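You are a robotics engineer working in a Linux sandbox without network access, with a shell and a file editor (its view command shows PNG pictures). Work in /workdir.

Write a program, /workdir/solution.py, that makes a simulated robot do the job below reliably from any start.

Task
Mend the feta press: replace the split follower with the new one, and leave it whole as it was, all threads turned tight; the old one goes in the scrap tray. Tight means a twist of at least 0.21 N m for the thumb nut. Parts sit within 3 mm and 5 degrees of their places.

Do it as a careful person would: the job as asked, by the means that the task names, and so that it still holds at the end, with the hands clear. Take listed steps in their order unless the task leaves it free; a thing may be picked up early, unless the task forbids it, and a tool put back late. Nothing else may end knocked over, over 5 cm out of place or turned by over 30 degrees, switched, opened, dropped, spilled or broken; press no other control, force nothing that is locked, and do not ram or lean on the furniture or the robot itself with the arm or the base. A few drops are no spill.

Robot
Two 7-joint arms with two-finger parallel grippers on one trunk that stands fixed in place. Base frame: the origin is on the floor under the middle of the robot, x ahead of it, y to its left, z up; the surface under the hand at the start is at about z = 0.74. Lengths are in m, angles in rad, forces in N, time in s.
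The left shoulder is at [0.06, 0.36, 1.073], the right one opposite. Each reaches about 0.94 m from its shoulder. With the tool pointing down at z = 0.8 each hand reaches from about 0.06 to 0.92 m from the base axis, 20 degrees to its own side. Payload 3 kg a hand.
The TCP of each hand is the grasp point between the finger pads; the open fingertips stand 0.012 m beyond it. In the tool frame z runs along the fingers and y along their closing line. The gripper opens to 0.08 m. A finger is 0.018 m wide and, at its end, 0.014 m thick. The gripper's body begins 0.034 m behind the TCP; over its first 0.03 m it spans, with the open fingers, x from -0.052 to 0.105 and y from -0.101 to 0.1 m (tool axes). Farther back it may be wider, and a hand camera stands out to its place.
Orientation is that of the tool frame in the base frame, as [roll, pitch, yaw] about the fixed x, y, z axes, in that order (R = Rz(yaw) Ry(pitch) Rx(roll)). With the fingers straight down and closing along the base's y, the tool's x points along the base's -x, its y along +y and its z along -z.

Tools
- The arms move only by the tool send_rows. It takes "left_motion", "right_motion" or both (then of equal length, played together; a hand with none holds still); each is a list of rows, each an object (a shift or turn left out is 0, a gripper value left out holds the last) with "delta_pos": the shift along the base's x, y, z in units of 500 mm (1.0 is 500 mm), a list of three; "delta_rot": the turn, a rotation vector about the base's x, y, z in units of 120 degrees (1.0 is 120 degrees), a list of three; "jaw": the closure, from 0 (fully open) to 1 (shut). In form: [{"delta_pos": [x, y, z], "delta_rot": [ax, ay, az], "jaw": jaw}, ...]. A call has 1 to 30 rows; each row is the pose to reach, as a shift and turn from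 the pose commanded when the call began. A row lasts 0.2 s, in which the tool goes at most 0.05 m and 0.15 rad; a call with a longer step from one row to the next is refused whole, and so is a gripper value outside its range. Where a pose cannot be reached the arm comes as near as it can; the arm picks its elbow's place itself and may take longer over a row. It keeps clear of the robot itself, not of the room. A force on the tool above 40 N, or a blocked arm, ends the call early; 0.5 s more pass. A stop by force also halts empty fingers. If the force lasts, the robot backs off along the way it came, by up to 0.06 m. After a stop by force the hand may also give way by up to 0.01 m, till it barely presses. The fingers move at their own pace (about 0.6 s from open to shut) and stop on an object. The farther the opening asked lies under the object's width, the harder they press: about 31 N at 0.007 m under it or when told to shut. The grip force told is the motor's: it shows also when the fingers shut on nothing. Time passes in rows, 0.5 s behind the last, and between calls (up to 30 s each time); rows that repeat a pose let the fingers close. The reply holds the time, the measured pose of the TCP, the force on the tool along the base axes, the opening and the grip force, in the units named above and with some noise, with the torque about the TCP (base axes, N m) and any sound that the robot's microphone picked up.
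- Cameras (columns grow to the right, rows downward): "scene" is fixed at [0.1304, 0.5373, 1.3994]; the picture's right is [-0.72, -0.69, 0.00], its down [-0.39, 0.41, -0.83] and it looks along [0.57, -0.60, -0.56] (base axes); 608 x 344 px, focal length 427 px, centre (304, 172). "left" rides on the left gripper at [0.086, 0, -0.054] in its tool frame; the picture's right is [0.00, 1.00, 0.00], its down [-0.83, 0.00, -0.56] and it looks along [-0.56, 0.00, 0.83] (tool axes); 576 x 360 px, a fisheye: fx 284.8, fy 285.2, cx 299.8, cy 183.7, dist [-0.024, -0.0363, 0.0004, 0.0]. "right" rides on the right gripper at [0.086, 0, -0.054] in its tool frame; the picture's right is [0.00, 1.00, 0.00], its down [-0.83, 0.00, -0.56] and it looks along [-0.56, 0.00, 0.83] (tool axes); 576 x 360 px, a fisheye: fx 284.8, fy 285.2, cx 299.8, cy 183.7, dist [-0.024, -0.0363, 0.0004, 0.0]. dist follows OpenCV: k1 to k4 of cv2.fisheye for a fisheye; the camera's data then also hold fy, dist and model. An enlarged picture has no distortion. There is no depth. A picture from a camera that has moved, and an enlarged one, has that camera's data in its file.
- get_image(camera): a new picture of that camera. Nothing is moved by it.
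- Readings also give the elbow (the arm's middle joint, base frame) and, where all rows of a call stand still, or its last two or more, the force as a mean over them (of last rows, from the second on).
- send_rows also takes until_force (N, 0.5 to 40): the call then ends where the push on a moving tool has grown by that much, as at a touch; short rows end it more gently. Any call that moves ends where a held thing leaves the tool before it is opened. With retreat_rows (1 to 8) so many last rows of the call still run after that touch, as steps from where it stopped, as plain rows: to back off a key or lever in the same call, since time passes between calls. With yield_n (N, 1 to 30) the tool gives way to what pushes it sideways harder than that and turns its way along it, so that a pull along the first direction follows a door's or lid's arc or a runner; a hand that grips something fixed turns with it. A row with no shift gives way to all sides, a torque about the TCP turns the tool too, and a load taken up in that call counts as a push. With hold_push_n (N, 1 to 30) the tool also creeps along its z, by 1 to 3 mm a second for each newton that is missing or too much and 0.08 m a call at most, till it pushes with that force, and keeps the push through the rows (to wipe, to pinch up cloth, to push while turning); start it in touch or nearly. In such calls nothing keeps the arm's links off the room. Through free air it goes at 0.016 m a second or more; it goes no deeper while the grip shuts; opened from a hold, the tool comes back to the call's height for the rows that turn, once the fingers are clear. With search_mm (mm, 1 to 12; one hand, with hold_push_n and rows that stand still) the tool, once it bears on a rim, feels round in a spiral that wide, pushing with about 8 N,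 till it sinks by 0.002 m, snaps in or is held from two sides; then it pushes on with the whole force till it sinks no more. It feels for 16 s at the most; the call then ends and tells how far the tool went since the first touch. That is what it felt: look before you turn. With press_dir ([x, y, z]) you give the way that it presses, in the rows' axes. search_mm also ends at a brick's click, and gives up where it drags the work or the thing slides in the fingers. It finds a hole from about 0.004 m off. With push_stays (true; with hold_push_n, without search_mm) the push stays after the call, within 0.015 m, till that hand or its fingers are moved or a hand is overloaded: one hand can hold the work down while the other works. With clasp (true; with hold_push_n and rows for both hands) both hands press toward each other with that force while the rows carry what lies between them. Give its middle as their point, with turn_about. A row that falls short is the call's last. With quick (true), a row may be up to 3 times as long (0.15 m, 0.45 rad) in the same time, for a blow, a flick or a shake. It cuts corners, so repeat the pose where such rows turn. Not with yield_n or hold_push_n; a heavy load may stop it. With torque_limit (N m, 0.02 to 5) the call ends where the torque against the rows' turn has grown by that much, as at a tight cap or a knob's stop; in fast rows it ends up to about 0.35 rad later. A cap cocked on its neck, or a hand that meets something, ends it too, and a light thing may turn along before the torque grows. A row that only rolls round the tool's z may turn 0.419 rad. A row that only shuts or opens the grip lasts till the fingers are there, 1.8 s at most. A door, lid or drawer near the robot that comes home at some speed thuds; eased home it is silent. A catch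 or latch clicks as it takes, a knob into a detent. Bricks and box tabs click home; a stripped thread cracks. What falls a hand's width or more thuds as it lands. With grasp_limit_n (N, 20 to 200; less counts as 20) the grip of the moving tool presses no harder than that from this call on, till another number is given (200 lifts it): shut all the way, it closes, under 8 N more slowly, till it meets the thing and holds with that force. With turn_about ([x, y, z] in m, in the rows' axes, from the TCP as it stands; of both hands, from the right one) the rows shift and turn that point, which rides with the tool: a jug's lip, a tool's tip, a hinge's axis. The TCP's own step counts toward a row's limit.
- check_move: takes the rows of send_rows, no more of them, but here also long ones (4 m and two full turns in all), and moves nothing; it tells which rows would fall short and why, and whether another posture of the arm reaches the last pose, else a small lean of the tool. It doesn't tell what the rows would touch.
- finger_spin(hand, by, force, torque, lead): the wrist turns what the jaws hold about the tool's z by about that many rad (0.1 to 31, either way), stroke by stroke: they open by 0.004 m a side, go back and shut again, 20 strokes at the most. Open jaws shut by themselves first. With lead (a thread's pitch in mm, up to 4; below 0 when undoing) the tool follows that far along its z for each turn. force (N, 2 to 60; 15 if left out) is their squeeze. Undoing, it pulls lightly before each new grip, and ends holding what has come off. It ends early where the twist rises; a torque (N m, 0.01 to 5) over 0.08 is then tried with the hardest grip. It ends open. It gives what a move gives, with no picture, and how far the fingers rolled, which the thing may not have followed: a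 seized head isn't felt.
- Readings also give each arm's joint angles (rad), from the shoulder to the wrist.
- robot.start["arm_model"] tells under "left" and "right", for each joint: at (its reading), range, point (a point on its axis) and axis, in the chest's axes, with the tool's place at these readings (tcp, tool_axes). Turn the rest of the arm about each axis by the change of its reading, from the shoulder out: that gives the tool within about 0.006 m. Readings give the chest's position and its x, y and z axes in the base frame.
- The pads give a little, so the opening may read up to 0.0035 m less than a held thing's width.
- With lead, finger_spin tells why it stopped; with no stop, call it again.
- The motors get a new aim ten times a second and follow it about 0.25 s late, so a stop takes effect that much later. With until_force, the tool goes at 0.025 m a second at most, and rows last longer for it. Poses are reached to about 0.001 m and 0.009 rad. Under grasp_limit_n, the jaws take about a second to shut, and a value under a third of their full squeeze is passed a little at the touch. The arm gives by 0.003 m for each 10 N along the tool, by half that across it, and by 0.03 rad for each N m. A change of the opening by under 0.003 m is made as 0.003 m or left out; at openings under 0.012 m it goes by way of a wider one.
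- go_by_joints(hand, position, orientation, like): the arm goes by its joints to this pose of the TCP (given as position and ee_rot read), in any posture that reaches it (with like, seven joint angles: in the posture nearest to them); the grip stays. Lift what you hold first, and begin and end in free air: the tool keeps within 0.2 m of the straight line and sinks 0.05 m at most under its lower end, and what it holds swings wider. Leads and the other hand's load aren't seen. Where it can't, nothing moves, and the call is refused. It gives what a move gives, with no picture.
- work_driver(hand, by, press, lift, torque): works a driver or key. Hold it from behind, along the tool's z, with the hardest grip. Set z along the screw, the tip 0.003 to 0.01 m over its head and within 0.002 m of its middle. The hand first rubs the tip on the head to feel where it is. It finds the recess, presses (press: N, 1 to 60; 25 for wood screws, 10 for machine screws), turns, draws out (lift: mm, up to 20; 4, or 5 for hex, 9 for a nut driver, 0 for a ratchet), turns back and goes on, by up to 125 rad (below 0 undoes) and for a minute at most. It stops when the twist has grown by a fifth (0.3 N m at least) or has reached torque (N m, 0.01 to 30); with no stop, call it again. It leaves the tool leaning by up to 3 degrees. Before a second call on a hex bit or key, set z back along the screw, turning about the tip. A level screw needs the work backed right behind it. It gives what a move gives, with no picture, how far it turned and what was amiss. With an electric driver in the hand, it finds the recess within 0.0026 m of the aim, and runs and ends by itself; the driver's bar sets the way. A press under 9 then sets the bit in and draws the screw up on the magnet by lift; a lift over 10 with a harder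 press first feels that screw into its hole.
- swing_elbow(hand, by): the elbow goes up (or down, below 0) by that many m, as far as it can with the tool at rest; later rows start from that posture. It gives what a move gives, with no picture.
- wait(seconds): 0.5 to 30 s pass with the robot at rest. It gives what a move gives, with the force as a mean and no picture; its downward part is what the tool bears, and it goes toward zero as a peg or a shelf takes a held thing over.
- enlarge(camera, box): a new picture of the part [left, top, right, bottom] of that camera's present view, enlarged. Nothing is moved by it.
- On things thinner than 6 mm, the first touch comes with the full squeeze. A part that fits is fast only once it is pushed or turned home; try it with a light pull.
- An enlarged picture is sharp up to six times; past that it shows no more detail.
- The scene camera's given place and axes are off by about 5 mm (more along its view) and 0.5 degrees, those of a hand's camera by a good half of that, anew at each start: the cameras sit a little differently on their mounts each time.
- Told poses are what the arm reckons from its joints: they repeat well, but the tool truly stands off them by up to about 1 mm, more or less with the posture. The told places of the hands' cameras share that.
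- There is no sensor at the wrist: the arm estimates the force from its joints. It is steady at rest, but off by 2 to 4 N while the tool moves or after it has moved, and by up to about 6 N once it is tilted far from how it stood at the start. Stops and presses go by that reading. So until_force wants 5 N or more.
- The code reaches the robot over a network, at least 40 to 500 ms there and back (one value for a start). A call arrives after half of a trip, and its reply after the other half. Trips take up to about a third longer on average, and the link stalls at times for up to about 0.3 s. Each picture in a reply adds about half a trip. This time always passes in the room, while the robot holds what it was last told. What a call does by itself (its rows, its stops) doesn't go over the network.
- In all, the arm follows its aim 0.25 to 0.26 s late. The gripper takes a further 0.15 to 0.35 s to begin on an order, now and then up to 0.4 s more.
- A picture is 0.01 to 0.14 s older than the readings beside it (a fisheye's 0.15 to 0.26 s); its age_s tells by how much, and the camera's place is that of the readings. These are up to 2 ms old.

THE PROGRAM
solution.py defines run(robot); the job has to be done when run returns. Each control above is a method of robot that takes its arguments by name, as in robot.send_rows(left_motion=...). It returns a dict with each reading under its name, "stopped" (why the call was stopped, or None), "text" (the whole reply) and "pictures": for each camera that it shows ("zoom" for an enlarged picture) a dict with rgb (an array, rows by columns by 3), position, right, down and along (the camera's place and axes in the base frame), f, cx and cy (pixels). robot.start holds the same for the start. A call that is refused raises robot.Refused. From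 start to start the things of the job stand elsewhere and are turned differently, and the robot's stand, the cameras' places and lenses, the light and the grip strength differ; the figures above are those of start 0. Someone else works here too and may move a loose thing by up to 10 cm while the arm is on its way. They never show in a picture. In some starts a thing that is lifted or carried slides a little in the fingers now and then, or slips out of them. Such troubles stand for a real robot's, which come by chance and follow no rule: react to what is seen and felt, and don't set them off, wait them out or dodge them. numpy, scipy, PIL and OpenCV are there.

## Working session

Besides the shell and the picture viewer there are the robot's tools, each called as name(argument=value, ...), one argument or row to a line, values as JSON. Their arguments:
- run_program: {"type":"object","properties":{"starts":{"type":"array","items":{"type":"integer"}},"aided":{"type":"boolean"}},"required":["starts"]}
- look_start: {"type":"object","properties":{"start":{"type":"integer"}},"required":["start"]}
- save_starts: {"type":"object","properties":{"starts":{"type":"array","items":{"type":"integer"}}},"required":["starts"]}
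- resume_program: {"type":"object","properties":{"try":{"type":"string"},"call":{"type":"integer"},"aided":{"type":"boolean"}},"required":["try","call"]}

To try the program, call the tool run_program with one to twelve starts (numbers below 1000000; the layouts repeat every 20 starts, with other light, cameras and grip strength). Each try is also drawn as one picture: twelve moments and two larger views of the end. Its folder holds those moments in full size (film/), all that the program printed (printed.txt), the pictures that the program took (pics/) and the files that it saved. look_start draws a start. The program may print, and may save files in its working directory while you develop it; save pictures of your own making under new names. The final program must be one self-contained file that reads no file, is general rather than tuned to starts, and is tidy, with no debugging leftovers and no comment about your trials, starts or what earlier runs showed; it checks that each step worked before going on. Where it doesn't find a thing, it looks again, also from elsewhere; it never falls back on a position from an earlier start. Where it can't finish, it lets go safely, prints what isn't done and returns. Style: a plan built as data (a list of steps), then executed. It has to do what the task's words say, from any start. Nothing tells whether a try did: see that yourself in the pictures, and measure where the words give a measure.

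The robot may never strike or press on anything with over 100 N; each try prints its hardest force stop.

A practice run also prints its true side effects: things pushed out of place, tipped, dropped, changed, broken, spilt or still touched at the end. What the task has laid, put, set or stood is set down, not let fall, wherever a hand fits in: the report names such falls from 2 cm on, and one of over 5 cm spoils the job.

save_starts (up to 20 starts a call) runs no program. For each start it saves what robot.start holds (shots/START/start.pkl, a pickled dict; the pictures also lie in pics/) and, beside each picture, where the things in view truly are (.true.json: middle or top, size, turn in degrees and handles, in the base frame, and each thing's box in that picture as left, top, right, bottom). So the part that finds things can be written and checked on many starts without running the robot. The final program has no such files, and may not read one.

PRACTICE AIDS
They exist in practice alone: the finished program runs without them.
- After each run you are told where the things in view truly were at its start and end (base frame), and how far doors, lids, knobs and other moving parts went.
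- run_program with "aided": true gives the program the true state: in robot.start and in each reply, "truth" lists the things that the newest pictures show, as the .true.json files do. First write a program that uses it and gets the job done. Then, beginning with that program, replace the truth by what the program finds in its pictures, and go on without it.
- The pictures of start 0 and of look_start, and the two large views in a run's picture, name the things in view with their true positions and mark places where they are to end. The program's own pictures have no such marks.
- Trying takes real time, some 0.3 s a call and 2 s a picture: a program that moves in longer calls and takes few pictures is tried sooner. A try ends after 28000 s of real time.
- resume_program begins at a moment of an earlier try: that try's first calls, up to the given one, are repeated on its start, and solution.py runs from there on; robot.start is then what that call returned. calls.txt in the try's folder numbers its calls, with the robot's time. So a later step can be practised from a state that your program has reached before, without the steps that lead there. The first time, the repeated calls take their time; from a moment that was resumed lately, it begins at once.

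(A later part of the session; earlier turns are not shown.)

```bash
cd /workdir; cat src/d_vision.py src/e_arm.py
```

```text
# ---------------------------------------------------------------- seeing

@dataclass
class Fit:
    pose: Pose
    support: float


class View:
    """A picture with its camera; mount is the camera's shift and turn from where it is said to be."""

    def __init__(self, picture, mount=np.zeros(6)):
        self.picture = picture
        said = Pose(np.array(picture["position"]), np.array([picture[k] for k in ("right", "down", "along")]).T)
        self.camera = said * Pose(mount[:3], spin(mount[3:]))
        self.eye = self.camera.p
        self.slopes = {}

    def project(self, points):
        lens = self.picture
        x, y, z = np.moveaxis((points - self.eye) @ self.camera.R, -1, 0)
        if lens.get("model") == "fisheye":
            off_axis = np.maximum(np.hypot(x, y), 1e-9)
            angle = np.minimum(np.arctan2(off_axis, z), 1.4)
            scale = angle * (1 + np.polyval([*lens["dist"][::-1], 0], angle * angle)) / off_axis
        else:
            scale = 1 / np.maximum(z, 1e-3)
        return np.stack([lens["cx"] + lens["f"] * x * scale, lens["cy"] + lens.get("fy", lens["f"]) * y * scale], -1)

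    def pixel_size(self, point):
        own = self.camera.inverse()(point)
        return (np.linalg.norm(own) if self.picture.get("model") == "fisheye" else own[2]) / self.picture["f"]

    def inside(self, pixels, margin=3):
        height, width = self.picture["rgb"].shape[:2]
        return np.all((pixels > margin) & (pixels < [width - 1 - margin, height - 1 - margin]), -1)

    def colours(self, points):
        pixels = self.project(points)
        pixels = np.rint(pixels[self.inside(pixels)]).astype(int)
        return self.picture["rgb"][pixels[:, 1], pixels[:, 0]].astype(float)

    def edge_field(self, blur):
        """Per pixel: the colour gradient's structure tensor as (trace, xx - yy, 2 xy)."""
        blur = round(float(blur), 1)
        if blur not in self.slopes:
            lab = cv2.cvtColor(self.picture["rgb"].astype(np.float32) / 255, cv2.COLOR_RGB2Lab)
            lab = cv2.GaussianBlur(lab * np.float32([1.0, 1.5, 1.5]), (0, 0), blur)
            gx, gy = (cv2.Sobel(lab, cv2.CV_32F, i, 1 - i, scale=np.hypot(blur, 1.2) / 8) for i in (1, 0))
            xx, yy, xy = (gx * gx).sum(2), (gy * gy).sum(2), (gx * gy).sum(2)
            self.slopes[blur] = np.dstack([xx + yy, xx - yy, 2 * xy])
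        return self.slopes[blur]

    def sample(self, blur, pixels, normals):
        """Squared edge strength at the pixels: in all, and its excess along the normals over that across."""
        pixels = pixels.astype(np.float32)
        values = cv2.remap(self.edge_field(blur), pixels[..., 0], pixels[..., 1], cv2.INTER_LINEAR)
        nx, ny = normals[..., 0], normals[..., 1]
        return values[..., 0], values[..., 1] * (nx * nx - ny * ny) + values[..., 2] * 2 * nx * ny

    def trace(self, points, tangents):
        pixels = self.project(points)
        along = self.project(points + 0.1 * MM * tangents) - pixels
        along /= np.maximum(np.linalg.norm(along, axis=-1, keepdims=True), 1e-9)
        return pixels, along[..., ::-1] * [1, -1]

    def search(self, shape, guesses, reach, grain, screens=(), axes=np.eye(3)[:2], keep=3):
        """The best matches of the outline on a grid that reaches so far round each guess, along two axes."""
        reach = np.broadcast_to(reach, 2)
        cells = np.ceil(reach / 0.03).astype(int)
        halves = reach / cells
        shifts = grid(*(np.linspace(-half, half, 2 * int(np.ceil(half / grain)) + 1) for half in halves)) @ axes
        middles = grid(*((2 * np.arange(n) + 1 - n) * half for n, half in zip(cells, halves))) @ axes
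        blur = max(1.0, round(0.6 * grain / self.pixel_size(guesses[0].p)))
        found = []
        for guess in guesses:
            whole = len(shape.outline(guess, self.eye, coarse=2.5)[0])
            for middle in middles:
                pose = guess.shifted(middle)
                points, tangents = shape.outline(pose, self.eye, screens, coarse=2.5)
                pixels, normals = self.trace(points, tangents)
                if self.inside(pixels).sum() < 0.25 * whole:
                    continue
                energy, excess = self.sample(blur, self.project(points + shifts[:, None]), normals)
                match = (excess / (energy + 4.0)).sum(1) / max(len(points), 0.7 * whole)
                found.append((match.max(), pose.shifted(shifts[match.argmax()])))
        return [pose for _, pose in sorted(found, key=lambda item: -item[0])[:keep]]

    def refine(self, shape, pose, freedom, slack, screens=(), axes=np.eye(3)):
        """Draw the outline onto the nearest edges. freedom: how far shifts and turns along axes may go."""
        freedom = np.array(freedom, float)
        free = freedom > 0
        blur = 1.0 if self.picture.get("model") == "fisheye" else 1.5
        first = max(2.5, slack / self.pixel_size(pose.p))
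        moved, support = np.zeros(free.sum()), 0.0
        for reach in [*np.geomspace(first, 2.5, 5), 2.5]:
            points, tangents = shape.outline(pose, self.eye, screens)
            pixels, normals = self.trace(points, tangents)
            seen = self.inside(pixels)
            if seen.sum() < max(12, 0.4 * len(seen)):
                return Fit(pose, 0.0)
            points, pixels, normals = points[seen], pixels[seen], normals[seen]
            offsets = np.linspace(-reach - 1, reach + 1, 8 * int(reach) + 9)
            energy, excess = self.sample(blur, pixels[:, None] + offsets[:, None] * normals[:, None], normals[:, None])
            strength = np.sqrt(np.maximum(excess, 0))
            peaks = np.zeros(strength.shape)
            peaks[:, 1:-1] = (strength[:, 1:-1] >= strength[:, :-2]) & (strength[:, 1:-1] > strength[:, 2:])
            clear = peaks * np.maximum(excess, 0) / (energy + 2.0)
            best = (clear * strength ** 0.3 * np.exp(-0.5 * (offsets / reach) ** 2)).argmax(1)
            miss, trust = offsets[best], clear[np.arange(len(best)), best]
            moves = [np.tile(a, (len(points), 1)) for a in axes] + [np.cross(a, points - pose.p) for a in axes]
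            slope = np.stack([((self.project(points + 1e-4 * m) - pixels) * normals).sum(1) / 1e-4
                              for m, used in zip(moves, free) if used], 1)
            stiff, step = 1 / freedom[free] ** 2, np.zeros(free.sum())
            for _ in range(5):
                weight = 0.1 * trust / (1 + ((miss - slope @ step) / (0.45 * reach)) ** 2) ** 2
                step = np.linalg.solve(slope.T @ (weight[:, None] * slope) + np.diag(stiff),
                                       slope.T @ (weight * miss) - stiff * moved)
            moved += step
            change = np.zeros(6)
            change[free] = step
            pose = Pose(pose.p + change[:3] @ axes, spin(change[3:] @ axes) @ pose.R)
            support = float(np.mean(trust * (np.abs(miss - slope @ step) < 2.5)))
        return Fit(pose, support)


# ---------------------------------------------------------------- moving

FULL_OPENING = 0.08
FINGERTIP = 0.012
REACH = 0.83


def down(yaw=0.0):
    """The tool pointing down; at yaw 0 its camera is on the robot's side."""
    return turn(yaw) @ np.diag([-1.0, 1.0, -1.0])


def hand_shape(opening):
    """Fingers and palm in the tool's frame, as they stand in the camera's way."""
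    half = opening / 2 / MM
    return Shape([box(20, 16, -10, 12.5, y=side * (half + 7.5)) for side in (1, -1)]
                 + [box(24, 30, -40, -10, y=side * (half + 16)) for side in (1, -1)]
                 + [box(66, 202, -64, -34)])


def hand_points(opening):
    """Points on the hand's underside, in the tool's frame."""
    half = opening / 2 / MM
    finger = np.vstack([grid([-9, 0, 9], half + np.array([0, 7, 14]), [12]),
                        grid([-11, 0, 11], half + np.array([8, 18, 28]), [-12])])
    return MM * np.vstack([finger, finger * [1, -1, 1],
                           grid(np.linspace(-33, 33, 9), np.linspace(-101, 101, 26), [-34]),
                           grid(np.linspace(-52, 105, 21), np.linspace(-30, 30, 8), [-34])])


class Arm:
    """One arm with its camera. aim is the pose last commanded; grip is the held thing's pose in the tool."""

    def __init__(self, robot, hand):
        self.robot, self.hand, self.reply = robot, hand, robot.start
        self.side = 1 if hand == "left" else -1
        model = robot.start["arm_model"][hand]
        self.shoulder = np.array(model["point"][0])
        self.wrist_middle = np.mean(model["range"][6])
        self.aim = self.tool
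        self.lens = robot.start["pictures"][hand]
        self.camera = self.tool.inverse() * View(self.lens).camera
        self.mount = np.zeros(6)
        self.held = self.grip = None

    def read(self, name):
        return np.array(self.reply[f"{self.hand}_{name}"])

    @property
    def tool(self):
        return Pose(self.read("position"), Rotation.from_euler("xyz", self.read("ee_rot")).as_matrix())

    @property
    def opening(self):
        return float(self.read("grip_width"))

    @property
    def yaw(self):
        return wrap(self.aim.yaw + np.pi)

    @property
    def middle_yaw(self):
        """The yaw at which the wrist joint stands in the middle of its range."""
        return self.yaw + self.side * (self.wrist_middle - self.read("joint angles")[6])

    def send(self, steps, opening=None, **options):
        """One call: first the fingers, then the (shift, turn) steps from the aim. Returns why it fell short."""
        rows = [] if opening is None else [{"jaw": float(np.clip(1 - opening / FULL_OPENING, 0, 1))}]
        rows += [{"delta_pos": (shift / 0.5).tolist(), "delta_rot": (swing / np.radians(120)).tolist()}
                 for shift, swing in steps]
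        self.reply = self.robot.send_rows(**{f"{self.hand}_motion": rows}, **options)
        if steps:
            self.aim = Pose(self.aim.p + steps[-1][0], spin(steps[-1][1]) @ self.aim.R)
        stopped = self.reply["stopped"]
        if not stopped and np.linalg.norm(self.tool.p - self.aim.p) > 5 * MM:
            stopped = "the hand fell short of its aim"
        if stopped:
            self.aim = self.tool
        return stopped

    def go(self, target, opening=None, step=0.04, **options):
        """Move straight to the target, turning the way that the wrist joint allows."""
        start = self.aim
        change = target.R @ start.R.T
        twist = np.arctan2(change[1, 0] - change[0, 1], change[0, 0] + change[1, 1])
        spare = self.middle_yaw - self.yaw
        twist = spare + wrap(twist - spare)
        shift, swing = target.p - start.p, rotvec(change @ turn(-twist))
        count = int(np.ceil(max(1, np.linalg.norm(shift) / step, (abs(twist) + np.linalg.norm(swing)) / 0.14)))
        path = [Pose(start.p + share * shift, spin(share * swing) @ turn(share * twist) @ start.R)
                for share in np.arange(1, count + 1) / count]
        for first in range(0, count, 22):
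            steps = [(pose.p - self.aim.p, rotvec(pose.R @ self.aim.R.T)) for pose in path[first:first + 22]]
            steps += steps[-1:] * (first + 22 >= count)
            stopped = self.send(steps, None if first else opening, **options)
            if stopped:
                return stopped
        return None

    def move(self, target, opening=None, **options):
        """As go, where nothing ought to be met."""
        stopped = self.go(target, opening, **options)
        if stopped:
            raise Trouble(f"the {self.hand} hand was stopped: {stopped}")

    def rise(self, by, **options):
        self.move(self.aim.shifted(by * UP), **options)

    def settle(self, target, tolerance=0.4 * MM):
        """Move to the target and trim away what the joints' readings show to be left."""
        for _ in range(3):
            self.move(target)
            miss, skew = self.tool.p - target.p, rotvec(self.tool.R @ target.R.T)
            if np.hypot(*miss[:2]) < tolerance and np.linalg.norm(skew) < 0.012:
                return
            self.aim = Pose(target.p + 0.7 * miss, spin(0.7 * skew) @ target.R)
        self.aim = target

    def roll(self, by, rise=0.0, opening=None, rate=0.4, **options):
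        """Turn about the tool's own axis, anticlockwise as seen from above."""
        count = int(np.ceil(abs(by) / rate)) or 1
        axis = -self.aim.R[:, 2]
        return self.send([(share * rise * axis, share * by * axis) for share in np.arange(1, count + 1) / count],
                         opening, **options)

    def fingers(self, opening, **options):
        self.send([], opening, **options)

    def pause(self):
        self.reply = self.robot.wait(seconds=0.5)

    def twist(self):
        """The steady torque about the upright."""
        readings = []
        for _ in range(3):
            self.pause()
            readings.append(self.read("wrist_torque")[2])
        return float(np.mean(readings))

    def look(self):
        return View(self.robot.get_image(camera=self.hand)["pictures"][self.hand], self.mount)

    def look_closely(self, points, margin):
        """An enlarged view of the points and so much round them, or None if they are out of sight."""
        camera = self.tool * self.camera
        axes = dict(zip(("right", "down", "along"), camera.R.T))
        wide = View({**self.lens, "position": camera.p, **axes}, self.mount)
        pixels, border = wide.project(points), margin / wide.pixel_size(points.mean(0))
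        low, high = pixels.min(0) - border, pixels.max(0) + border
        middle, half = (low + high) / 2, max(40, (high - low).max() / 2)
        size = wide.picture["rgb"].shape[1::-1]
        low, high = np.maximum(middle - half, 0), np.minimum(middle + half, size)
        if (high - low).min() < 40:
            return None
        reply = self.robot.enlarge(camera=self.hand, box=[int(edge) for edge in (*low, *high)])
        return View(reply["pictures"]["zoom"], self.mount)

    def calibrate(self, views, points, height):
        """Correct the camera's mount from views of one point of known height, seen at these places."""
        rows, misses = [], []
        for view, point in zip(views, points):
            ray = (point - view.eye) / np.linalg.norm(point - view.eye)
            weight = (np.eye(3) - np.outer(ray, ray)) / (0.25 * MM) + np.outer(ray, ray) / MM
            swing = np.cross(np.eye(3), view.camera.inverse()(point)).T
            rows.append(weight @ np.c_[view.camera.R, view.camera.R @ swing, -np.eye(3)])
            misses.append(-weight @ point)
        prior = np.diag([1 / 0.003] * 3 + [1 / 0.005] * 3 + [0, 0, 1 / 0.0003])
        matrix = np.vstack([*rows, prior])
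        wanted = np.concatenate([*misses, prior @ np.r_[-self.mount, 0, 0, height]])
        solution = np.linalg.lstsq(matrix, wanted, rcond=None)[0]
        if np.abs(matrix @ solution - wanted).max() > 8:
            raise Trouble(f"the {self.hand} camera's views do not agree")
        self.mount = self.mount + solution[:6]
        return solution[6:]
```

```bash
cd /workdir; cat src/f_scene.py
```

```text
# ---------------------------------------------------------------- what is known of the things

TABLE = 0.74
SIDES = {"left": 1, "right": -1}
GOOD_FIT = 0.5
FLAT = [0.02, 0.02, 0, 0, 0, 0.2]
FREE = [0.01, 0.01, 0.004, 0.04, 0.04, 0.1]
IN_HAND = [0.006, 0.002, 0.006, 0.01, 0.1, 0.02]


@dataclass(eq=False)
class Thing:
    """seat: its place on the press's base. berth: how far to the press's left it is set aside."""
    name: str
    kind: Kind
    seat: np.ndarray = None
    seated: bool = False
    berth: float = 0.0
    pose: Pose = None

    @property
    def middle(self):
        return self.pose(self.kind.height / 2 * UP)


class Scene:
    def __init__(self):
        def part(name, kind, y, z, **more):
            return Thing(name, kind, np.array([0.0, y, z]) * MM, **{"seated": True, **more})

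        self.board, self.base, self.tray = Thing("board", BOARD), Thing("press", BASE), Thing("scrap tray", TRAY)
        self.hoop = part("hoop", HOOP, 0, 20)
        self.studs = {name: part(f"{name} stud", STUD, side * STUD_SPAN, 158) for name, side in SIDES.items()}
        parts = [part("split follower", FOLLOWER, 0, 20, berth=0.3),
                 part("new follower", FOLLOWER, 0, 20, berth=-0.3, seated=False),
                 part("crossbar", BAR, 0, 110)]
        for name, side in SIDES.items():
            parts += [part(f"{name} spacer", SPACER, side * STUD_SPAN, 126, berth=side * 0.16),
                      part(f"{name} nut", NUT, side * STUD_SPAN, 146, berth=side * 0.24)]
        self.parts = {thing.name: thing for thing in parts}

    @property
    def assembled(self):
        return [thing for thing in (self.hoop, *self.parts.values()) if thing.seated]

    @property
    def top(self):
        """The height that a hand or its load must clear to pass over the press."""
        return TABLE + BOARD.height + BASE.height + NUT.height

    def seat_of(self, thing):
        return self.base.pose * Pose(thing.seat)

    def put(self, thing, pose):
        """Note where a thing is; what sits on the press goes with it."""
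        if thing is self.base:
            pose = Pose(pose.p, turn(wrap(pose.yaw, np.pi)))
            for part in (*self.assembled, *self.studs.values()):
                height = pose(part.seat)[2] if part.pose is None else part.pose.p[2]
                part.pose = Pose(at_height(pose(part.seat), height), pose.R)
        thing.pose = pose

    def shape_of(self, thing):
        if thing is not self.base:
            return thing.kind.shape
        solids = [solid for part in self.assembled for solid in part.kind.shape.solids_at(part.seat)]
        return replace(BASE.shape, solids=BASE.shape.solids + solids)

    def others(self, thing):
        """Everything of known place that stands above the board, but for this thing."""
        own = [thing, *(self.assembled if thing is self.base else ())]
        return [other for other in (self.base, self.hoop, self.tray, *self.parts.values())
                if other.pose is not None and other not in own]

    def screens(self, arm, thing):
        if arm.held:
            arm.held.pose = arm.tool * arm.grip
        return [(hand_shape(arm.opening), arm.tool)] + [
            (other.kind.shape, other.pose) for other in self.others(thing) if other is not self.tray]

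    def clearance(self, points, thing):
        return min(other.kind.shape.clearance(other.pose.inverse()(points)) for other in self.others(thing))

    def floor(self, point, thing):
        """The height on which a loose thing rests at this point."""
        if thing is self.board:
            return TABLE
        for ground, thickness in ((self.base, 20 * MM), (self.tray, 4 * MM), (self.board, BOARD.height)):
            if ground.pose is not None and ground is not thing and (ground is self.board or thing.seat is not None):
                if ground.kind.shape.solids[0].distances(ground.pose.inverse()(point[None]))[0] < 0:
                    return ground.pose.p[2] + thickness
        return TABLE

    def grounded(self, thing, pose, eye):
        """The pose slid along the line of sight until the thing stands on something."""
        ray = pose(thing.kind.height / 2 * UP) - eye
        return pose.shifted(ray * (self.floor(pose.p, thing) - pose.p[2]) / ray[2])

    def seek(self, arm, thing, centre, reach, yaw=0.0, spread=np.pi):
        """Search a wide picture round the centre, and check the likely places in an enlarged one."""
        view, kind = arm.look(), thing.kind
        shape, screens = self.shape_of(thing), self.screens(arm, thing)
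        size = max(np.max(solid.half) for solid in shape.solids)
        spread = min(spread, kind.period / 2)
        yaws = yaw + np.linspace(-spread, spread, 2 * int(np.ceil(spread * size / (2.5 * kind.grain))) + 1)
        guesses = [Pose(at_height(centre, TABLE + BOARD.height / 2), turn(angle)) for angle in yaws]
        freedom = np.multiply(FLAT, [1, 1, 1, 1, 1, kind.period > 0])
        fits = [view.refine(shape, self.grounded(thing, pose, view.eye), freedom, 1.5 * kind.grain, screens)
                for pose in view.search(shape, guesses, reach, kind.grain, screens, keep=6)]
        tried = [other.pose.p for other in self.others(thing) if other.kind is kind]
        for fit in sorted(fits, key=lambda fit: -fit.support):
            if fit.support > GOOD_FIT and all(gap(fit.pose.p, point) > size / 2 for point in tried):
                tried.append(fit.pose.p)
                if self.gauge(arm, thing, fit.pose):
                    return True
        return False

    def measure(self, arm, thing, guesses, freedom, reach, axes=np.eye(3), plane=(0, 1)):
        """Fit the thing in an enlarged picture, within reach of the guesses. Returns view and fit, or None."""
        shape, screens = self.shape_of(thing), self.screens(arm, thing)
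        view = arm.look_closely(shape.outline(guesses[0], arm.tool(arm.camera.p), coarse=2.5)[0], reach + 2 * MM)
        if view is None:
            return None
        freedom = np.multiply(freedom, [1, 1, 1, 1, 1, thing.kind.period > 0])
        grain = min(0.7 * shape.step, 2 * MM)
        fits = [view.refine(shape, pose, freedom, 2 * grain, screens, axes)
                for pose in view.search(shape, guesses, reach, grain, screens, axes[list(plane)], keep=2)]
        fit = max(fits, key=lambda fit: fit.support, default=None)
        return (view, fit) if fit and fit.support > GOOD_FIT else None

    def gauge(self, arm, thing, guess=None, reach=0.012):
        """Measure a standing thing near where it is thought to be, and note its pose."""
        guess = guess or thing.pose
        guesses = [Pose(guess.p, turn(guess.yaw + skew)) for skew in ([0, -0.04, 0.04] if thing.kind.period else [0])]
        loose = thing.name in self.parts and not (thing.seated and thing.kind is FOLLOWER)
        seen = self.measure(arm, thing, guesses, FREE if loose else FLAT, reach)
        if seen:
            self.put(thing, seen[1].pose)
        return seen is not None

    def gauge_held(self, arm):
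        """Measure how the held thing sits between the fingers."""
        tool = arm.tool
        for leans, reach in (([0], 0.004), ([0, -0.1, 0.1, -0.2, 0.2, -0.35, 0.35], 0.015)):
            guesses = [tool * Pose(np.zeros(3), spin([0, lean, 0])) * arm.grip for lean in leans]
            seen = self.measure(arm, arm.held, guesses, IN_HAND, reach, tool.R.T, (0, 2))
            if seen:
                arm.held.pose, arm.grip = seen[1].pose, tool.inverse() * seen[1].pose
                return True
        return False
```

```bash
cd /workdir; cat src/g_job.py src/h_plan.py
```

```text
# ---------------------------------------------------------------- the work

PITCH = 1.25 * MM
THREAD_LENGTH = 7 * MM
STROKE = 4.0
NUT_OPENING = NUT.width + 12 * MM
TIGHT = 0.21
TOUCH = 6
CALIBRATION_VIEWS = [(2.1, 0.025, 0), (0.7, 0.025, 0), (-0.7, 0.025, 0), (-2.1, 0.025, 0),
                     (-1.0, 0.08, 0.04), (1.0, 0.14, -0.04)]
LOOKOUTS = np.array([(0, 0), (0, 1), (0, -1), (-1, 0), (-1, 1), (-1, -1), (1, 0), (1, 1), (1, -1), (0, 2), (0, -2)])
PROBES = [(0, 0), (0, 0), (1, 0), (-1, 0), (0, 1), (0, -1), (1.4, 1.4), (-1.4, -1.4), (1.4, -1.4), (-1.4, 1.4)]


class Job:
    def __init__(self, robot):
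        self.scene = Scene()
        self.arms = {hand: Arm(robot, hand) for hand in SIDES}
        self.arm = self.arms["left"]
        self.blocked = []

    # -------- getting about

    def cruise(self, arm):
        """The least height of the TCP at which the hand and its load pass over everything."""
        return self.scene.top + 0.02 + max(FINGERTIP, arm.held.kind.grip if arm.held else 0)

    def travel(self, arm, target, opening=None):
        """Go up, across and down to the target."""
        turning = np.linalg.norm(rotvec(target.R @ arm.aim.R.T)) > 0.1
        if turning or gap(arm.aim.p, target.p) > 0.015:
            if arm.aim.p[2] < self.cruise(arm) - MM:
                arm.rise(self.cruise(arm) - arm.aim.p[2])
            if target.p[2] < self.cruise(arm) - MM:
                arm.move(Pose(at_height(target.p, self.cruise(arm)), target.R), opening)
                opening = None
        arm.move(target, opening)

    def rest(self, arm):
        home = Pose(np.array([0.42, arm.side * 0.46, 1.05]), down())
        if gap(arm.aim.p, home.p) > 0.01:
            self.travel(arm, home)

    def use(self, arm):
        """Make room for this arm."""
        for other in self.arms.values():
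            if other is not arm:
                self.rest(other)
        self.arm = arm
        return arm

    def nearest(self, *points):
        return min(self.arms.values(), key=lambda arm: max(gap(arm.shoulder, point) for point in points))

    def roomy_yaw(self, arm, thing, pose):
        """The tool's yaw that leaves the hand most room when it holds the thing at this pose."""
        if thing.kind is BAR:
            return wrap(pose.yaw, np.pi) - arm.side * np.pi / 2
        points, place = hand_points(self.wide(thing)), pose(thing.kind.grip * UP)

        def merit(yaw):
            return min(self.scene.clearance(Pose(place, down(yaw))(points), thing), 0.02) - 0.003 * abs(yaw)

        return max(arm.side * np.arange(-2.0, 1.05, 0.1), key=merit)

    @staticmethod
    def wide(thing):
        return thing.kind.width + 0.02

    # -------- finding things

    def find(self, arm, thing):
        """Look for a thing that isn't where it was thought to be, from one place after another."""
        scene = self.scene
        if thing.seated:
            self.find(arm, scene.base)
            if thing.name not in scene.parts or scene.gauge(arm, thing, reach=0.02):
                return
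        behind = -0.03 if arm.held and arm.held.kind is FOLLOWER else 0.06
        last = thing.pose
        for offset in LOOKOUTS * 0.16:
            centre = last.p + [*offset, 0]
            lookout = at_height(centre - [behind, 0, 0], self.cruise(arm) + 0.06)
            if gap(lookout, arm.shoulder) < REACH and 0.25 < lookout[0] < scene.board.pose.p[0] + 0.15:
                self.travel(arm, Pose(lookout, down()))
                if scene.seek(arm, thing, centre, 0.13, last.yaw):
                    thing.seated = False
                    return
        raise Trouble(f"the {thing.name} was not found")

    def stays(self, arm, thing):
        """Look at the thing: is it still where the hand is making for?"""
        before = thing.pose.p
        if not self.scene.gauge(arm, thing):
            self.find(arm, thing)
            return False
        return gap(before, thing.pose.p) < 4 * MM

    def sight(self, arm, thing, offset, yaw):
        """Measure a thing from where it lies at this offset in the tool's frame, until it keeps its place."""
        for _ in range(5):
            self.travel(arm, Pose(thing.pose(thing.kind.height * UP) - down(yaw) @ offset, down(yaw)))
            if self.stays(arm, thing):
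                return
        raise Trouble(f"the {thing.name} could not be measured")

    # -------- taking and setting down

    def approach(self, arm, thing, yaw=None):
        """Bring the open fingers round the thing, following it if it has been moved."""
        for _ in range(6):
            if gap(arm.shoulder, thing.pose.p) > REACH:
                raise Trouble(f"the {thing.name} is out of the {arm.hand} hand's reach")
            grip = self.grip_pose(arm, thing, yaw)
            self.travel(arm, Pose(at_height(grip.p, thing.pose.p[2] + thing.kind.height + 0.04), grip.R),
                        self.wide(thing))
            if not self.stays(arm, thing):
                continue
            yaw_now = None if thing.kind is BAR else arm.yaw
            if arm.go(self.grip_pose(arm, thing, yaw_now), step=0.005, until_force=8):
                arm.rise(0.03)
            elif self.stays(arm, thing):
                arm.settle(self.grip_pose(arm, thing, yaw_now), 0.6 * MM)
                return
            else:
                arm.rise(0.04)
        raise Trouble(f"the fingers did not get round the {thing.name}")

    def grip_pose(self, arm, thing, yaw=None):
        yaw = self.roomy_yaw(arm, thing, thing.pose) if yaw is None else yaw
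        return Pose(thing.pose(thing.kind.grip * UP), down(yaw))

    def pick(self, arm, thing):
        """Take the thing and lift it clear."""
        self.approach(arm, thing)
        arm.fingers(0, grasp_limit_n=200)
        if abs(arm.opening - thing.kind.width) > 4 * MM:
            raise Trouble(f"the fingers missed the {thing.name}")
        arm.held, arm.grip = thing, arm.tool.inverse() * thing.pose
        arm.grip.p[1] = 0.0
        seated, thing.seated, gripped = thing.seated, False, arm.aim
        if seated:
            arm.rise(self.entry(thing) - thing.pose.p[2] + 0.008, step=0.006)
        arm.rise(0.015, step=0.01)
        if seated and thing.kind is NUT and not self.scene.gauge(arm, self.stud_of(thing), reach=0.005):
            arm.go(gripped, step=2 * MM, until_force=10)
            self.release(arm)
            thing.seated = True
            self.unscrew(thing.name)
            raise Trouble(f"the {thing.name} was still on its thread")
        self.check_hold(arm)

    def check_hold(self, arm):
        if abs(arm.opening - arm.held.kind.width) > 4 * MM or not self.scene.gauge_held(arm):
            raise Trouble(f"the {arm.held.name} is not in the hand as it should be")

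    def carrying(self, arm, place, yaw):
        """The tool's pose, near this yaw, that stands the held thing upright at the place."""
        rotation = down(yaw)
        lean = np.cross(rotation @ arm.grip.R[:, 2], UP)
        if np.linalg.norm(lean) > (0.005 if arm.held.kind is BAR else 0.025):
            rotation = spin(lean) @ rotation
        if arm.held.kind is BAR:
            rotation = turn(wrap(place.yaw - Pose(place.p, rotation @ arm.grip.R).yaw, np.pi)) @ rotation
        return Pose(place.p - rotation @ arm.grip.p, rotation)

    def lower(self, arm, target, step=2 * MM, force=TOUCH):
        """Lower the held thing until it bears; returns how far above the target that was."""
        arm.go(target.shifted(-3 * MM * UP), step=step, until_force=force)
        if abs(arm.opening - arm.held.kind.width) > 4 * MM:
            raise Trouble(f"the {arm.held.name} has left the fingers")
        return arm.tool.p[2] - target.p[2]

    def release(self, arm):
        thing, arm.held = arm.held, None
        thing.pose = arm.tool * arm.grip
        arm.fingers(self.wide(thing) - 4 * MM)
        arm.rise(thing.kind.height - thing.kind.grip + 0.04, step=0.02)

    def set_down(self, arm, place):
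        thing, yaw = arm.held, self.roomy_yaw(arm, arm.held, place)
        self.travel(arm, self.carrying(arm, place, yaw).shifted(0.03 * UP))
        if abs(arm.opening - thing.kind.width) > 4 * MM:
            raise Trouble(f"the {thing.name} has left the fingers")
        self.scene.gauge_held(arm)
        target = self.carrying(arm, place, yaw)
        arm.go(target.shifted(8 * MM * UP), step=0.005, until_force=8)
        if not any(self.lower(arm, target) < 5 * MM for _ in range(2)):
            self.blocked.append(place.p)
            raise Trouble(f"something is in the way under the {thing.name}")
        self.release(arm)
        if not self.scene.gauge(arm, thing):
            raise Trouble(f"the {thing.name} is not standing where it was set down")

    def berth(self, arm, thing):
        """A free place on the table in front of the board."""
        board = self.scene.board.pose
        front = BOARD.shape.solids[0].half[0] + 0.04 + np.min(thing.kind.shape.solids[0].half)
        wish = np.clip(board.inverse()(self.scene.base.pose.p)[1] + thing.berth, -0.3, 0.34)
        outline = thing.kind.shape.outline(Pose(np.zeros(3)), -UP)[0]
        for nearer, aside in sorted(grid(np.arange(0, 0.11, 0.02), np.arange(-0.3, 0.31, 0.02)), key=np.linalg.norm):
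            place = board * Pose(np.array([-front - nearer, wish + aside, 0.0]))
            tool = Pose(place(thing.kind.grip * UP), down(self.roomy_yaw(arm, thing, place)))
            if (gap(place.p, arm.shoulder) < REACH - 0.05 and all(gap(place.p, p) > 0.05 for p in self.blocked)
                    and self.scene.clearance(place(outline), thing) > 0.03
                    and self.scene.clearance(tool(hand_points(self.wide(thing))), thing) > 0.012):
                return place
        raise Trouble(f"there is no free place for the {thing.name}")

    def fetch(self, thing, goal):
        """Take the thing with the hand that also reaches the goal, by way of the table if neither does."""
        arm = self.nearest(thing.pose.p, goal)
        if max(gap(arm.shoulder, thing.pose.p), gap(arm.shoulder, goal)) > REACH:
            arm = self.use(self.nearest(thing.pose.p))
            self.pick(arm, thing)
            thing.berth = 0.0
            self.set_down(arm, self.berth(arm, thing))
            arm = self.nearest(thing.pose.p, goal)
        self.pick(self.use(arm), thing)
        return arm

    # -------- fitting parts

    def entry(self, thing):
        """The height at which the part's foot meets the hoop or the studs."""
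        return self.scene.base.pose.p[2] + (self.scene.hoop.seat[2] + HOOP.height if thing.kind is FOLLOWER
                                            else BASE.height)

    def stud_of(self, thing):
        return min(self.scene.studs.values(), key=lambda stud: gap(stud.seat, thing.seat))

    def measure_seat(self, arm, thing, yaw):
        """Where the held part has to go, from a look at the hoop or the studs beside it."""
        scene = self.scene
        if thing.kind is FOLLOWER:
            self.sight(arm, scene.hoop, [0.05, 0, self.cruise(arm) - self.entry(thing)], yaw)
            return scene.hoop.pose
        if thing.kind is BAR:
            beside = np.sign(down(yaw)[0, 1]) * 0.045
            for stud in scene.studs.values():
                self.sight(arm, stud, [0.03, beside, self.cruise(arm) - self.entry(thing)], yaw)
            left, right = (stud.pose.p for stud in scene.studs.values())
            if abs(gap(left, right) - 2 * STUD_SPAN * MM) > 2.5 * MM:
                raise Trouble("the press was moved between the looks at its studs")
            scene.put(scene.base, Pose(at_height((left + right) / 2, scene.base.pose.p[2]),
                                       turn(np.arctan2(right[0] - left[0], left[1] - right[1]))))
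            return scene.seat_of(thing)
        stud = self.stud_of(thing)
        self.sight(arm, stud, [0, 0, thing.kind.grip + 0.022], yaw)
        return Pose(at_height(stud.pose.p, scene.seat_of(thing).p[2] + THREAD_LENGTH * (thing.kind is NUT)))

    def insert(self, arm, seat, yaw):
        """Lower the held part into its seat; where it lands on the rim, try a little to the side."""
        thing = arm.held
        depth = self.entry(thing) - seat.p[2]
        for probe in PROBES:
            self.check_hold(arm)
            target = self.carrying(arm, seat.shifted(1.2 * MM * np.array([*probe, 0])), yaw)
            over = target.shifted((depth + 3 * MM) * UP)
            if gap(arm.aim.p, over.p) > 5 * MM:
                arm.move(Pose(at_height(over.p, arm.aim.p[2]), over.R))
            arm.settle(over)
            arm.go(target.shifted(max(0, depth - 8 * MM) * UP), step=MM, until_force=TOUCH)
            left = arm.tool.p[2] - target.p[2]
            for force in (TOUCH, 10):
                if 2 * MM < left < depth - 2.5 * MM:
                    left = self.lower(arm, target, 3 * MM, force)
            if left <= 2 * MM:
                return
            arm.move(Pose(at_height(arm.aim.p, over.p[2]), arm.aim.R), step=0.006)
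        raise Trouble(f"the {thing.name} does not go into its place")

    def centre_follower(self, arm):
        """Nudge the follower, and the loose hoop with it, to the middle of the base."""
        offset = at_height(self.scene.base.pose.p - (arm.tool * arm.grip).p, 0)
        if MM < np.linalg.norm(offset) < 5 * MM:
            arm.go(arm.aim.shifted(offset + MM * UP), step=MM, until_force=TOUCH)

    # -------- turning nuts

    def ring(self, arm, nut, wound):
        """Stand the open fingers round the nut, the wrist wound so far from its middle; returns the nut's rise."""
        if gap(arm.aim.p, nut.pose.p) > 5 * MM or arm.aim.p[2] > nut.pose.p[2] + 0.025:
            self.approach(arm, nut, 0.0)
        if arm.roll(arm.middle_yaw + wound - arm.yaw, opening=NUT_OPENING):
            raise Trouble(f"the hand was stopped while going round the {nut.name}")
        if not self.stays(arm, nut):
            arm.rise(0.04)
            raise Trouble(f"the {nut.name} has been moved")
        arm.settle(self.grip_pose(arm, nut, arm.yaw), 0.6 * MM)
        return nut.pose.p[2] - self.scene.seat_of(nut).p[2]

    @staticmethod
    def stroke(arm, by, squeeze=200, **options):
        """Grip the nut and turn it, following the thread."""
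        return arm.roll(by, by * PITCH / (2 * np.pi), 0, grasp_limit_n=squeeze, **options)

    @staticmethod
    def wring(arm):
        """Twist the nut clockwise in small steps; returns the twist that it bore, read as the fingers open."""
        arm.fingers(0, grasp_limit_n=200)
        slack = arm.read("wrist_torque")[2]
        for _ in range(6):
            if arm.roll(-0.035) or arm.read("wrist_torque")[2] > slack + 2 * TIGHT:
                break
        loaded = arm.twist()
        arm.fingers(NUT_OPENING)
        return loaded - arm.twist()

    def leave_nut(self, arm):
        arm.fingers(NUT_OPENING)
        arm.rise(0.04)

    # -------- the steps of the plan

    def survey(self):
        scene = self.scene
        for spread, height in ((0.2, 1.1), (0.16, 1.2), (0.3, 1.05)):
            for arm in self.arms.values():
                self.travel(arm, Pose(np.array([0.45, arm.side * spread, height]), down()), FULL_OPENING)
            for arm in self.arms.values():
                if scene.board.pose is None:
                    scene.seek(arm, scene.board, np.array([0.62, 0, TABLE]), (0.14, 0.26), spread=0.25)
            if scene.board.pose is None:
                continue
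            wanted = [(scene.base, "left right", (0.1, 0.25)), (scene.tray, "left right", (0.13, 0.35)),
                      (scene.parts["new follower"], "right left", (0.15, 0.35))]
            for thing, hands, reach in wanted:
                for hand in hands.split():
                    if thing.pose is None:
                        scene.seek(self.arms[hand], thing, scene.board.pose.p, reach, scene.board.pose.yaw)
            if all(thing.pose is not None for thing, _, _ in wanted):
                return
        raise Trouble("the board, the press, the tray and the new follower were not all found")

    def calibrate(self, hand):
        """Find how the hand's camera sits on its mount, from views all round the nearer nut."""
        arm, nut = self.use(self.arms[hand]), self.scene.parts[f"{hand} nut"]
        self.sight(arm, nut, [0, 0, 0.04], 0.0)
        middle, crown = arm.middle_yaw, NUT.height * UP
        views, crowns = [], []
        for wound, height, aside in CALIBRATION_VIEWS:
            rotation = down(middle + wound)
            arm.move(Pose(nut.pose.p + crown - rotation @ [0, aside, height], rotation))
            seen = self.scene.measure(arm, nut, [Pose(nut.pose.p)], [0.01, 0.01, 0.01, 0, 0, 0], 0.015)
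            if seen:
                views.append(seen[0])
                crowns.append(seen[1].pose.p + crown)
        if len(views) < len(CALIBRATION_VIEWS) - 1:
            raise Trouble(f"the {nut.name} was not seen from all sides")
        nut.pose = Pose(arm.calibrate(views, crowns, self.scene.seat_of(nut).p[2] + NUT.height) - crown)
        self.scene.gauge(arm, self.scene.base)

    def unscrew(self, name):
        nut = self.scene.parts[name]
        arm, spare = self.use(self.nearest(nut.pose.p)), 2
        for _ in range(16):
            if self.ring(arm, nut, -STROKE / 2) > THREAD_LENGTH - 0.8 * MM:
                if spare == 0:
                    return self.leave_nut(arm)
                spare -= 1
            self.stroke(arm, STROKE)
        raise Trouble(f"the {name} does not come off its thread")

    def set_aside(self, name):
        thing = self.scene.parts[name]
        arm = self.use(self.nearest(thing.pose.p))
        self.pick(arm, thing)
        self.set_down(arm, self.berth(arm, thing))

    def scrap(self, name):
        thing, tray = self.scene.parts[name], self.scene.tray
        arm = self.fetch(thing, tray.pose.p)
        self.sight(arm, tray, [0.04, 0, self.cruise(arm) - tray.pose.p[2] - TRAY.height], 0.0)
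        self.set_down(arm, Pose(at_height(tray.pose.p, self.scene.floor(tray.pose.p, thing))))
        if not self.scene.gauge(arm, tray) or gap(tray.pose.p, thing.pose.p) > 0.022:
            raise Trouble(f"the {name} is not in the tray")

    def put_on(self, name):
        scene, thing = self.scene, self.scene.parts[name]
        arm = self.fetch(thing, scene.seat_of(thing).p)
        yaw = self.roomy_yaw(arm, thing, scene.seat_of(thing))
        seat = self.measure_seat(arm, thing, yaw)
        if thing.kind is FOLLOWER:
            scene.gauge(arm, scene.base)
            yaw = self.roomy_yaw(arm, thing, seat)
        self.insert(arm, seat, yaw)
        if thing.kind is FOLLOWER:
            self.centre_follower(arm)
        self.release(arm)
        thing.seated = True
        if not scene.gauge(arm, thing) or abs(thing.pose.p[2] - seat.p[2]) > 2.5 * MM or thing.pose.tilt > 0.08:
            raise Trouble(f"the {name} does not sit in its place")

    def run_down(self, name):
        """Screw the nut on until it nearly bears on its spacer."""
        nut = self.scene.parts[name]
        arm = self.use(self.nearest(nut.pose.p))
        for count in range(14):
            rise = self.ring(arm, nut, STROKE / 2)
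            if rise < 1.3 * MM:
                return self.leave_nut(arm)
            if count == 5 and rise > THREAD_LENGTH - 1.5 * MM:
                self.leave_nut(arm)
                self.put_on(name)
                break
            self.stroke(arm, -STROKE)
        raise Trouble(f"the {name} does not run down its thread")

    def tighten(self, name):
        nut = self.scene.parts[name]
        arm = self.use(self.nearest(nut.pose.p))
        for _ in range(10):
            rise = self.ring(arm, nut, STROKE / 4)
            if self.stroke(arm, -STROKE / 2, 25, rate=0.12, torque_limit=0.35) or rise < 0.6 * MM:
                arm.fingers(NUT_OPENING)
                if self.ring(arm, nut, 0.0) < MM and self.wring(arm) > 1.3 * TIGHT:
                    return self.leave_nut(arm)
        raise Trouble(f"the {name} does not get tight")

    def withdraw(self):
        for arm in self.arms.values():
            self.rest(arm)

    # -------- when a step fails

    def recover(self):
        """Free the working hand: set down what it holds, open it and lift it clear."""
        arm = self.arm
        arm.pause()
        if arm.held and abs(arm.opening - arm.held.kind.width) < 0.012:
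            self.set_down(arm, self.berth(arm, arm.held))
            return
        if arm.held:
            arm.held.pose = Pose(at_height(arm.tool.p, self.scene.floor(arm.tool.p, arm.held)), arm.held.pose.R)
            arm.held = None
        arm.go(arm.aim.shifted(max(0, self.cruise(arm) - arm.aim.p[2]) * UP), max(arm.opening, NUT_OPENING))


# ---------------------------------------------------------------- the plan

ATTEMPTS = 4
PLAN = [
    ("find the press, the tray and the new follower", Job.survey),
    ("check the right hand's camera", Job.calibrate, "right"),
    ("check the left hand's camera", Job.calibrate, "left"),
    ("unscrew the left thumb nut", Job.unscrew, "left nut"),
    ("set the left thumb nut aside", Job.set_aside, "left nut"),
    ("unscrew the right thumb nut", Job.unscrew, "right nut"),
    ("set the right thumb nut aside", Job.set_aside, "right nut"),
    ("take off the right spacer", Job.set_aside, "right spacer"),
    ("take off the left spacer", Job.set_aside, "left spacer"),
    ("take off the crossbar", Job.set_aside, "crossbar"),
    ("put the split follower in the scrap tray", Job.scrap, "split follower"),
    ("put the new follower in the hoop", Job.put_on, "new follower"),
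    ("put the crossbar back", Job.put_on, "crossbar"),
    ("put the left spacer back", Job.put_on, "left spacer"),
    ("put the right spacer back", Job.put_on, "right spacer"),
    ("set the right thumb nut on its stud", Job.put_on, "right nut"),
    ("run the right thumb nut down", Job.run_down, "right nut"),
    ("set the left thumb nut on its stud", Job.put_on, "left nut"),
    ("run the left thumb nut down", Job.run_down, "left nut"),
    ("tighten the left thumb nut", Job.tighten, "left nut"),
    ("tighten the right thumb nut", Job.tighten, "right nut"),
    ("take the hands away", Job.withdraw),
]


def attempt(robot, action, *arguments):
    """Try one action; says what went wrong, if anything did."""
    try:
        action(*arguments)
        return True
    except (Trouble, robot.Refused) as trouble:
        print(f"Trouble: {trouble}")
        return False


def run(robot):
    job = Job(robot)
    for index, (_, action, *arguments) in enumerate(PLAN):
        for _ in range(ATTEMPTS):
            if attempt(robot, action, job, *arguments):
                break
            any(attempt(robot, job.recover) for _ in range(ATTEMPTS))
        else:
            attempt(robot, job.withdraw)
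            print("Not done: " + "; ".join(step[0] for step in PLAN[index:-1]) + ".")
            return
    print("The press has its new follower and is tight again; the split one is in the scrap tray.")
```

```bash
cd /workdir/runs; for d in 010_*; do echo == $d; ls $d | grep -v -e jpg -e pkl | tr '\n' ' '; echo; grep -E "STEP|TROUBLE|WRING" $d/log.txt | cut -c1-150 | head -60; done | head -330
```

```text
== 010_start12
calls.txt film film.png log.txt pics printed.txt solution.py 
   0.0 STEP survey
   4.1 STEP calibrate right
  56.6 STEP calibrate left
  88.2 STEP unscrew left nut
 210.9 STEP set_aside left nut
 240.9 STEP unscrew right nut
 350.4 STEP set_aside right nut
 381.7 STEP set_aside right spacer
 414.9 STEP set_aside left spacer
 450.2 STEP set_aside crossbar
 484.9 STEP scrap split follower
 518.4 STEP put_on new follower
 570.1 STEP put_on crossbar
 622.8 STEP put_on left spacer
 657.0 STEP put_on right spacer
 689.8 STEP put_on right nut
 709.0 TROUBLE Trouble('the left hand was stopped: stopped in row 6 (left hand): the held thing left the tool; the commanded pose is now the measured 
 709.0 STEP recover
 712.3 STEP put_on right nut
 716.7 TROUBLE Trouble('the left hand was stopped: stopped in row 5 (left hand): the force on the tool passed its limit at 40 N (the readings are from
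 716.7 STEP recover
 719.9 STEP put_on right nut
 722.0 TROUBLE Trouble('the left hand was stopped: stopped in row 6 (left hand): the force on the tool passed its limit at 40 N (the readings are from
 722.0 STEP recover
 725.2 STEP put_on right nut
 727.2 TROUBLE Trouble('the left hand was stopped: stopped in row 6 (left hand): the force on the tool passed its limit at 40 N (the readings are from
 727.2 STEP recover
 730.4 STEP withdraw
== 010_start15
calls.txt film film.png log.txt pics printed.txt solution.py 
   0.0 STEP survey
   3.4 STEP calibrate right
  46.9 STEP calibrate left
  75.9 STEP unscrew left nut
 186.4 STEP set_aside left nut
 220.2 TROUBLE Trouble('the left nut has been moved') 
 220.2 STEP recover
 222.4 STEP set_aside left nut
 276.2 TROUBLE Trouble('the right hand was stopped: the hand fell short of its aim') 
 276.2 STEP recover
 278.4 STEP set_aside left nut
 317.6 TROUBLE Trouble('the right hand was stopped: the hand fell short of its aim') 
 317.6 STEP recover
 319.9 STEP set_aside left nut
 358.2 TROUBLE Trouble('the right hand was stopped: the hand fell short of its aim') 
 358.2 STEP recover
 360.4 STEP withdraw
== 010_start18
calls.txt film film.png log.txt pics printed.txt solution.py 
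   0.0 STEP survey
   3.4 STEP calibrate right
  49.0 STEP calibrate left
  78.4 STEP unscrew left nut
 184.2 STEP set_aside left nut
 212.6 STEP unscrew right nut
 314.9 STEP set_aside right nut
 349.6 TROUBLE Trouble('the right nut has been moved') 
 349.6 STEP recover
 351.9 STEP set_aside right nut
 410.2 TROUBLE Trouble('the right nut was not found') 
 410.2 STEP recover
 413.1 STEP set_aside right nut
 456.9 TROUBLE Trouble('the right nut was not found') 
 456.9 STEP recover
 459.8 STEP set_aside right nut
 476.7 TROUBLE Trouble('the right hand was stopped: stopped in row 4 (right hand): the force on the tool passed its limit at 40 N (the readings are fr
 476.7 STEP recover
 479.2 STEP withdraw
== 010_start2
calls.txt film film.png log.txt pics printed.txt solution.py 
   0.0 STEP survey
   3.7 STEP calibrate right
  51.5 STEP calibrate left
  82.1 STEP unscrew left nut
 178.2 STEP set_aside left nut
 207.1 STEP unscrew right nut
 311.2 STEP set_aside right nut
 335.0 STEP set_aside right spacer
 371.2 STEP set_aside left spacer
 409.8 STEP set_aside crossbar
 441.0 STEP scrap split follower
 479.7 STEP put_on new follower
 520.1 STEP put_on crossbar
 558.0 STEP put_on left spacer
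 588.5 STEP put_on right spacer
 622.6 STEP put_on right nut
 668.8 STEP run_down right nut
 750.5 STEP put_on left nut
 789.9 STEP run_down left nut
 878.0 TROUBLE Trouble('the left nut has been moved') 
 878.0 STEP recover
 880.5 STEP run_down left nut
 894.5 STEP tighten left nut
 931.3  WRING -0.01
 959.3  WRING 0.00
 988.7  WRING 0.19
1010.9  WRING 0.17
1035.4  WRING 0.15
1060.2  WRING 0.12
1085.5  WRING 0.02
1111.3  WRING -0.21
1136.2  WRING -0.10
1161.2  WRING -0.13
1161.2 TROUBLE Trouble('the left nut does not get tight') 
1161.2 STEP recover
1163.9 STEP tighten left nut
1197.6  WRING -0.09
1221.9  WRING 0.04
1246.1  WRING -0.15
1274.1  WRING -0.16
1301.3  WRING -0.20
1326.6  WRING -0.18
1352.9  WRING -0.07
1382.5  WRING -0.33
1410.0  WRING -0.03
1434.6  WRING -0.06
1434.6 TROUBLE Trouble('the left nut does not get tight') 
1434.6 STEP recover
1437.2 STEP tighten left nut
1469.6  WRING -0.06
1500.6  WRING -0.06
1524.4  WRING 0.12
1545.5  WRING 0.20
1564.3  WRING 0.23
1585.1  WRING 0.26
1611.4  WRING 0.29
1613.5 STEP tighten right nut
1738.5 TROUBLE Trouble('the right nut does not get tight') 
1738.5 STEP recover
1741.1 STEP tighten right nut
== 010_start4
calls.txt film film.png log.txt pics printed.txt solution.py 
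   0.0 STEP survey
   3.9 STEP calibrate right
  59.7 STEP calibrate left
  93.7 STEP unscrew left nut
 225.8 STEP set_aside left nut
 259.4 STEP unscrew right nut
 385.7 STEP set_aside right nut
 447.4 TROUBLE Trouble('the right hand was stopped: the hand fell short of its aim') 
 447.4 STEP recover
 450.3 STEP set_aside right nut
 492.0 TROUBLE Trouble('the right hand was stopped: the hand fell short of its aim') 
 492.0 STEP recover
 494.9 STEP set_aside right nut
 536.5 TROUBLE Trouble('the right hand was stopped: the hand fell short of its aim') 
 536.5 STEP recover
 539.4 STEP set_aside right nut
 582.2 TROUBLE Trouble('the right hand was stopped: the hand fell short of its aim') 
 582.2 STEP recover
 585.2 STEP withdraw
== 010_start5
calls.txt film film.png log.txt pics printed.txt solution.py 
   0.0 STEP survey
   3.9 STEP calibrate right
  51.9 STEP calibrate left
  82.2 STEP unscrew left nut
 194.1 STEP set_aside left nut
 252.6 TROUBLE Trouble('the left nut has been moved') 
 252.6 STEP recover
 255.0 STEP set_aside left nut
 279.8 STEP unscrew right nut
 389.9 STEP set_aside right nut
 413.7 STEP set_aside right spacer
 441.3 STEP set_aside left spacer
 474.6 STEP set_aside crossbar
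 506.9 STEP scrap split follower
 544.9 STEP put_on new follower
 583.7 STEP put_on crossbar
 617.3 STEP put_on left spacer
 652.6 STEP put_on right spacer
 685.6 STEP put_on right nut
 733.4 STEP run_down right nut
 820.9 STEP put_on left nut
 855.9 STEP run_down left nut
 947.9 STEP tighten left nut
 986.1  WRING -0.02
1014.4  WRING 0.02
1039.7  WRING 0.19
1064.5  WRING 0.13
1088.3  WRING -0.02
1112.8  WRING 0.21
1135.5  WRING 0.26
1165.1  WRING 0.39
1167.2 STEP tighten right nut
1232.7  WRING 0.02
1287.5  WRING 0.17
1319.0  WRING 0.40
1321.1 STEP withdraw
== 010_start6
calls.txt film film.png log.txt pics printed.txt solution.py 
   0.0 STEP survey
   3.9 STEP calibrate right
  50.7 STEP calibrate left
  79.8 STEP unscrew left nut
 190.3 STEP set_aside left nut
 219.5 STEP unscrew right nut
 269.6 TROUBLE Trouble('the right nut has been moved') 
 269.6 STEP recover
 271.9 STEP unscrew right nut
 330.2 STEP set_aside right nut
 381.0 TROUBLE Trouble('the right hand was stopped: stopped in row 2 (right hand): the held thing left the tool; the commanded pose is now the measure
 381.0 STEP recover
 383.8 STEP set_aside right nut
 445.4 TROUBLE Trouble('the left hand was stopped: the hand fell short of its aim') 
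 445.4 STEP recover
 447.8 STEP set_aside right nut
 494.9 TROUBLE Trouble('the right nut was not found') 
 494.9 STEP recover
 498.2 STEP set_aside right nut
 539.9 TROUBLE Trouble('the right nut was not found') 
 539.9 STEP recover
 542.9 STEP withdraw
== 010_start7
calls.txt film film.png log.txt pics printed.txt solution.py 
   0.0 STEP survey
   3.2 STEP calibrate right
  49.1 STEP calibrate left
  76.8 STEP unscrew left nut
 186.8 STEP set_aside left nut
 213.7 STEP unscrew right nut
 311.0 STEP set_aside right nut
 370.3 TROUBLE Trouble('the right nut was not found') 
 370.3 STEP recover
 373.2 STEP set_aside right nut
 419.2 TROUBLE Trouble('the right nut was not found') 
 419.2 STEP recover
 422.1 STEP set_aside right nut
 467.5 TROUBLE Trouble('the right nut was not found') 
 467.5 STEP recover
 470.4 STEP set_aside right nut
 515.0 TROUBLE Trouble('the right nut was not found') 
 515.0 STEP recover
 517.9 STEP withdraw
```

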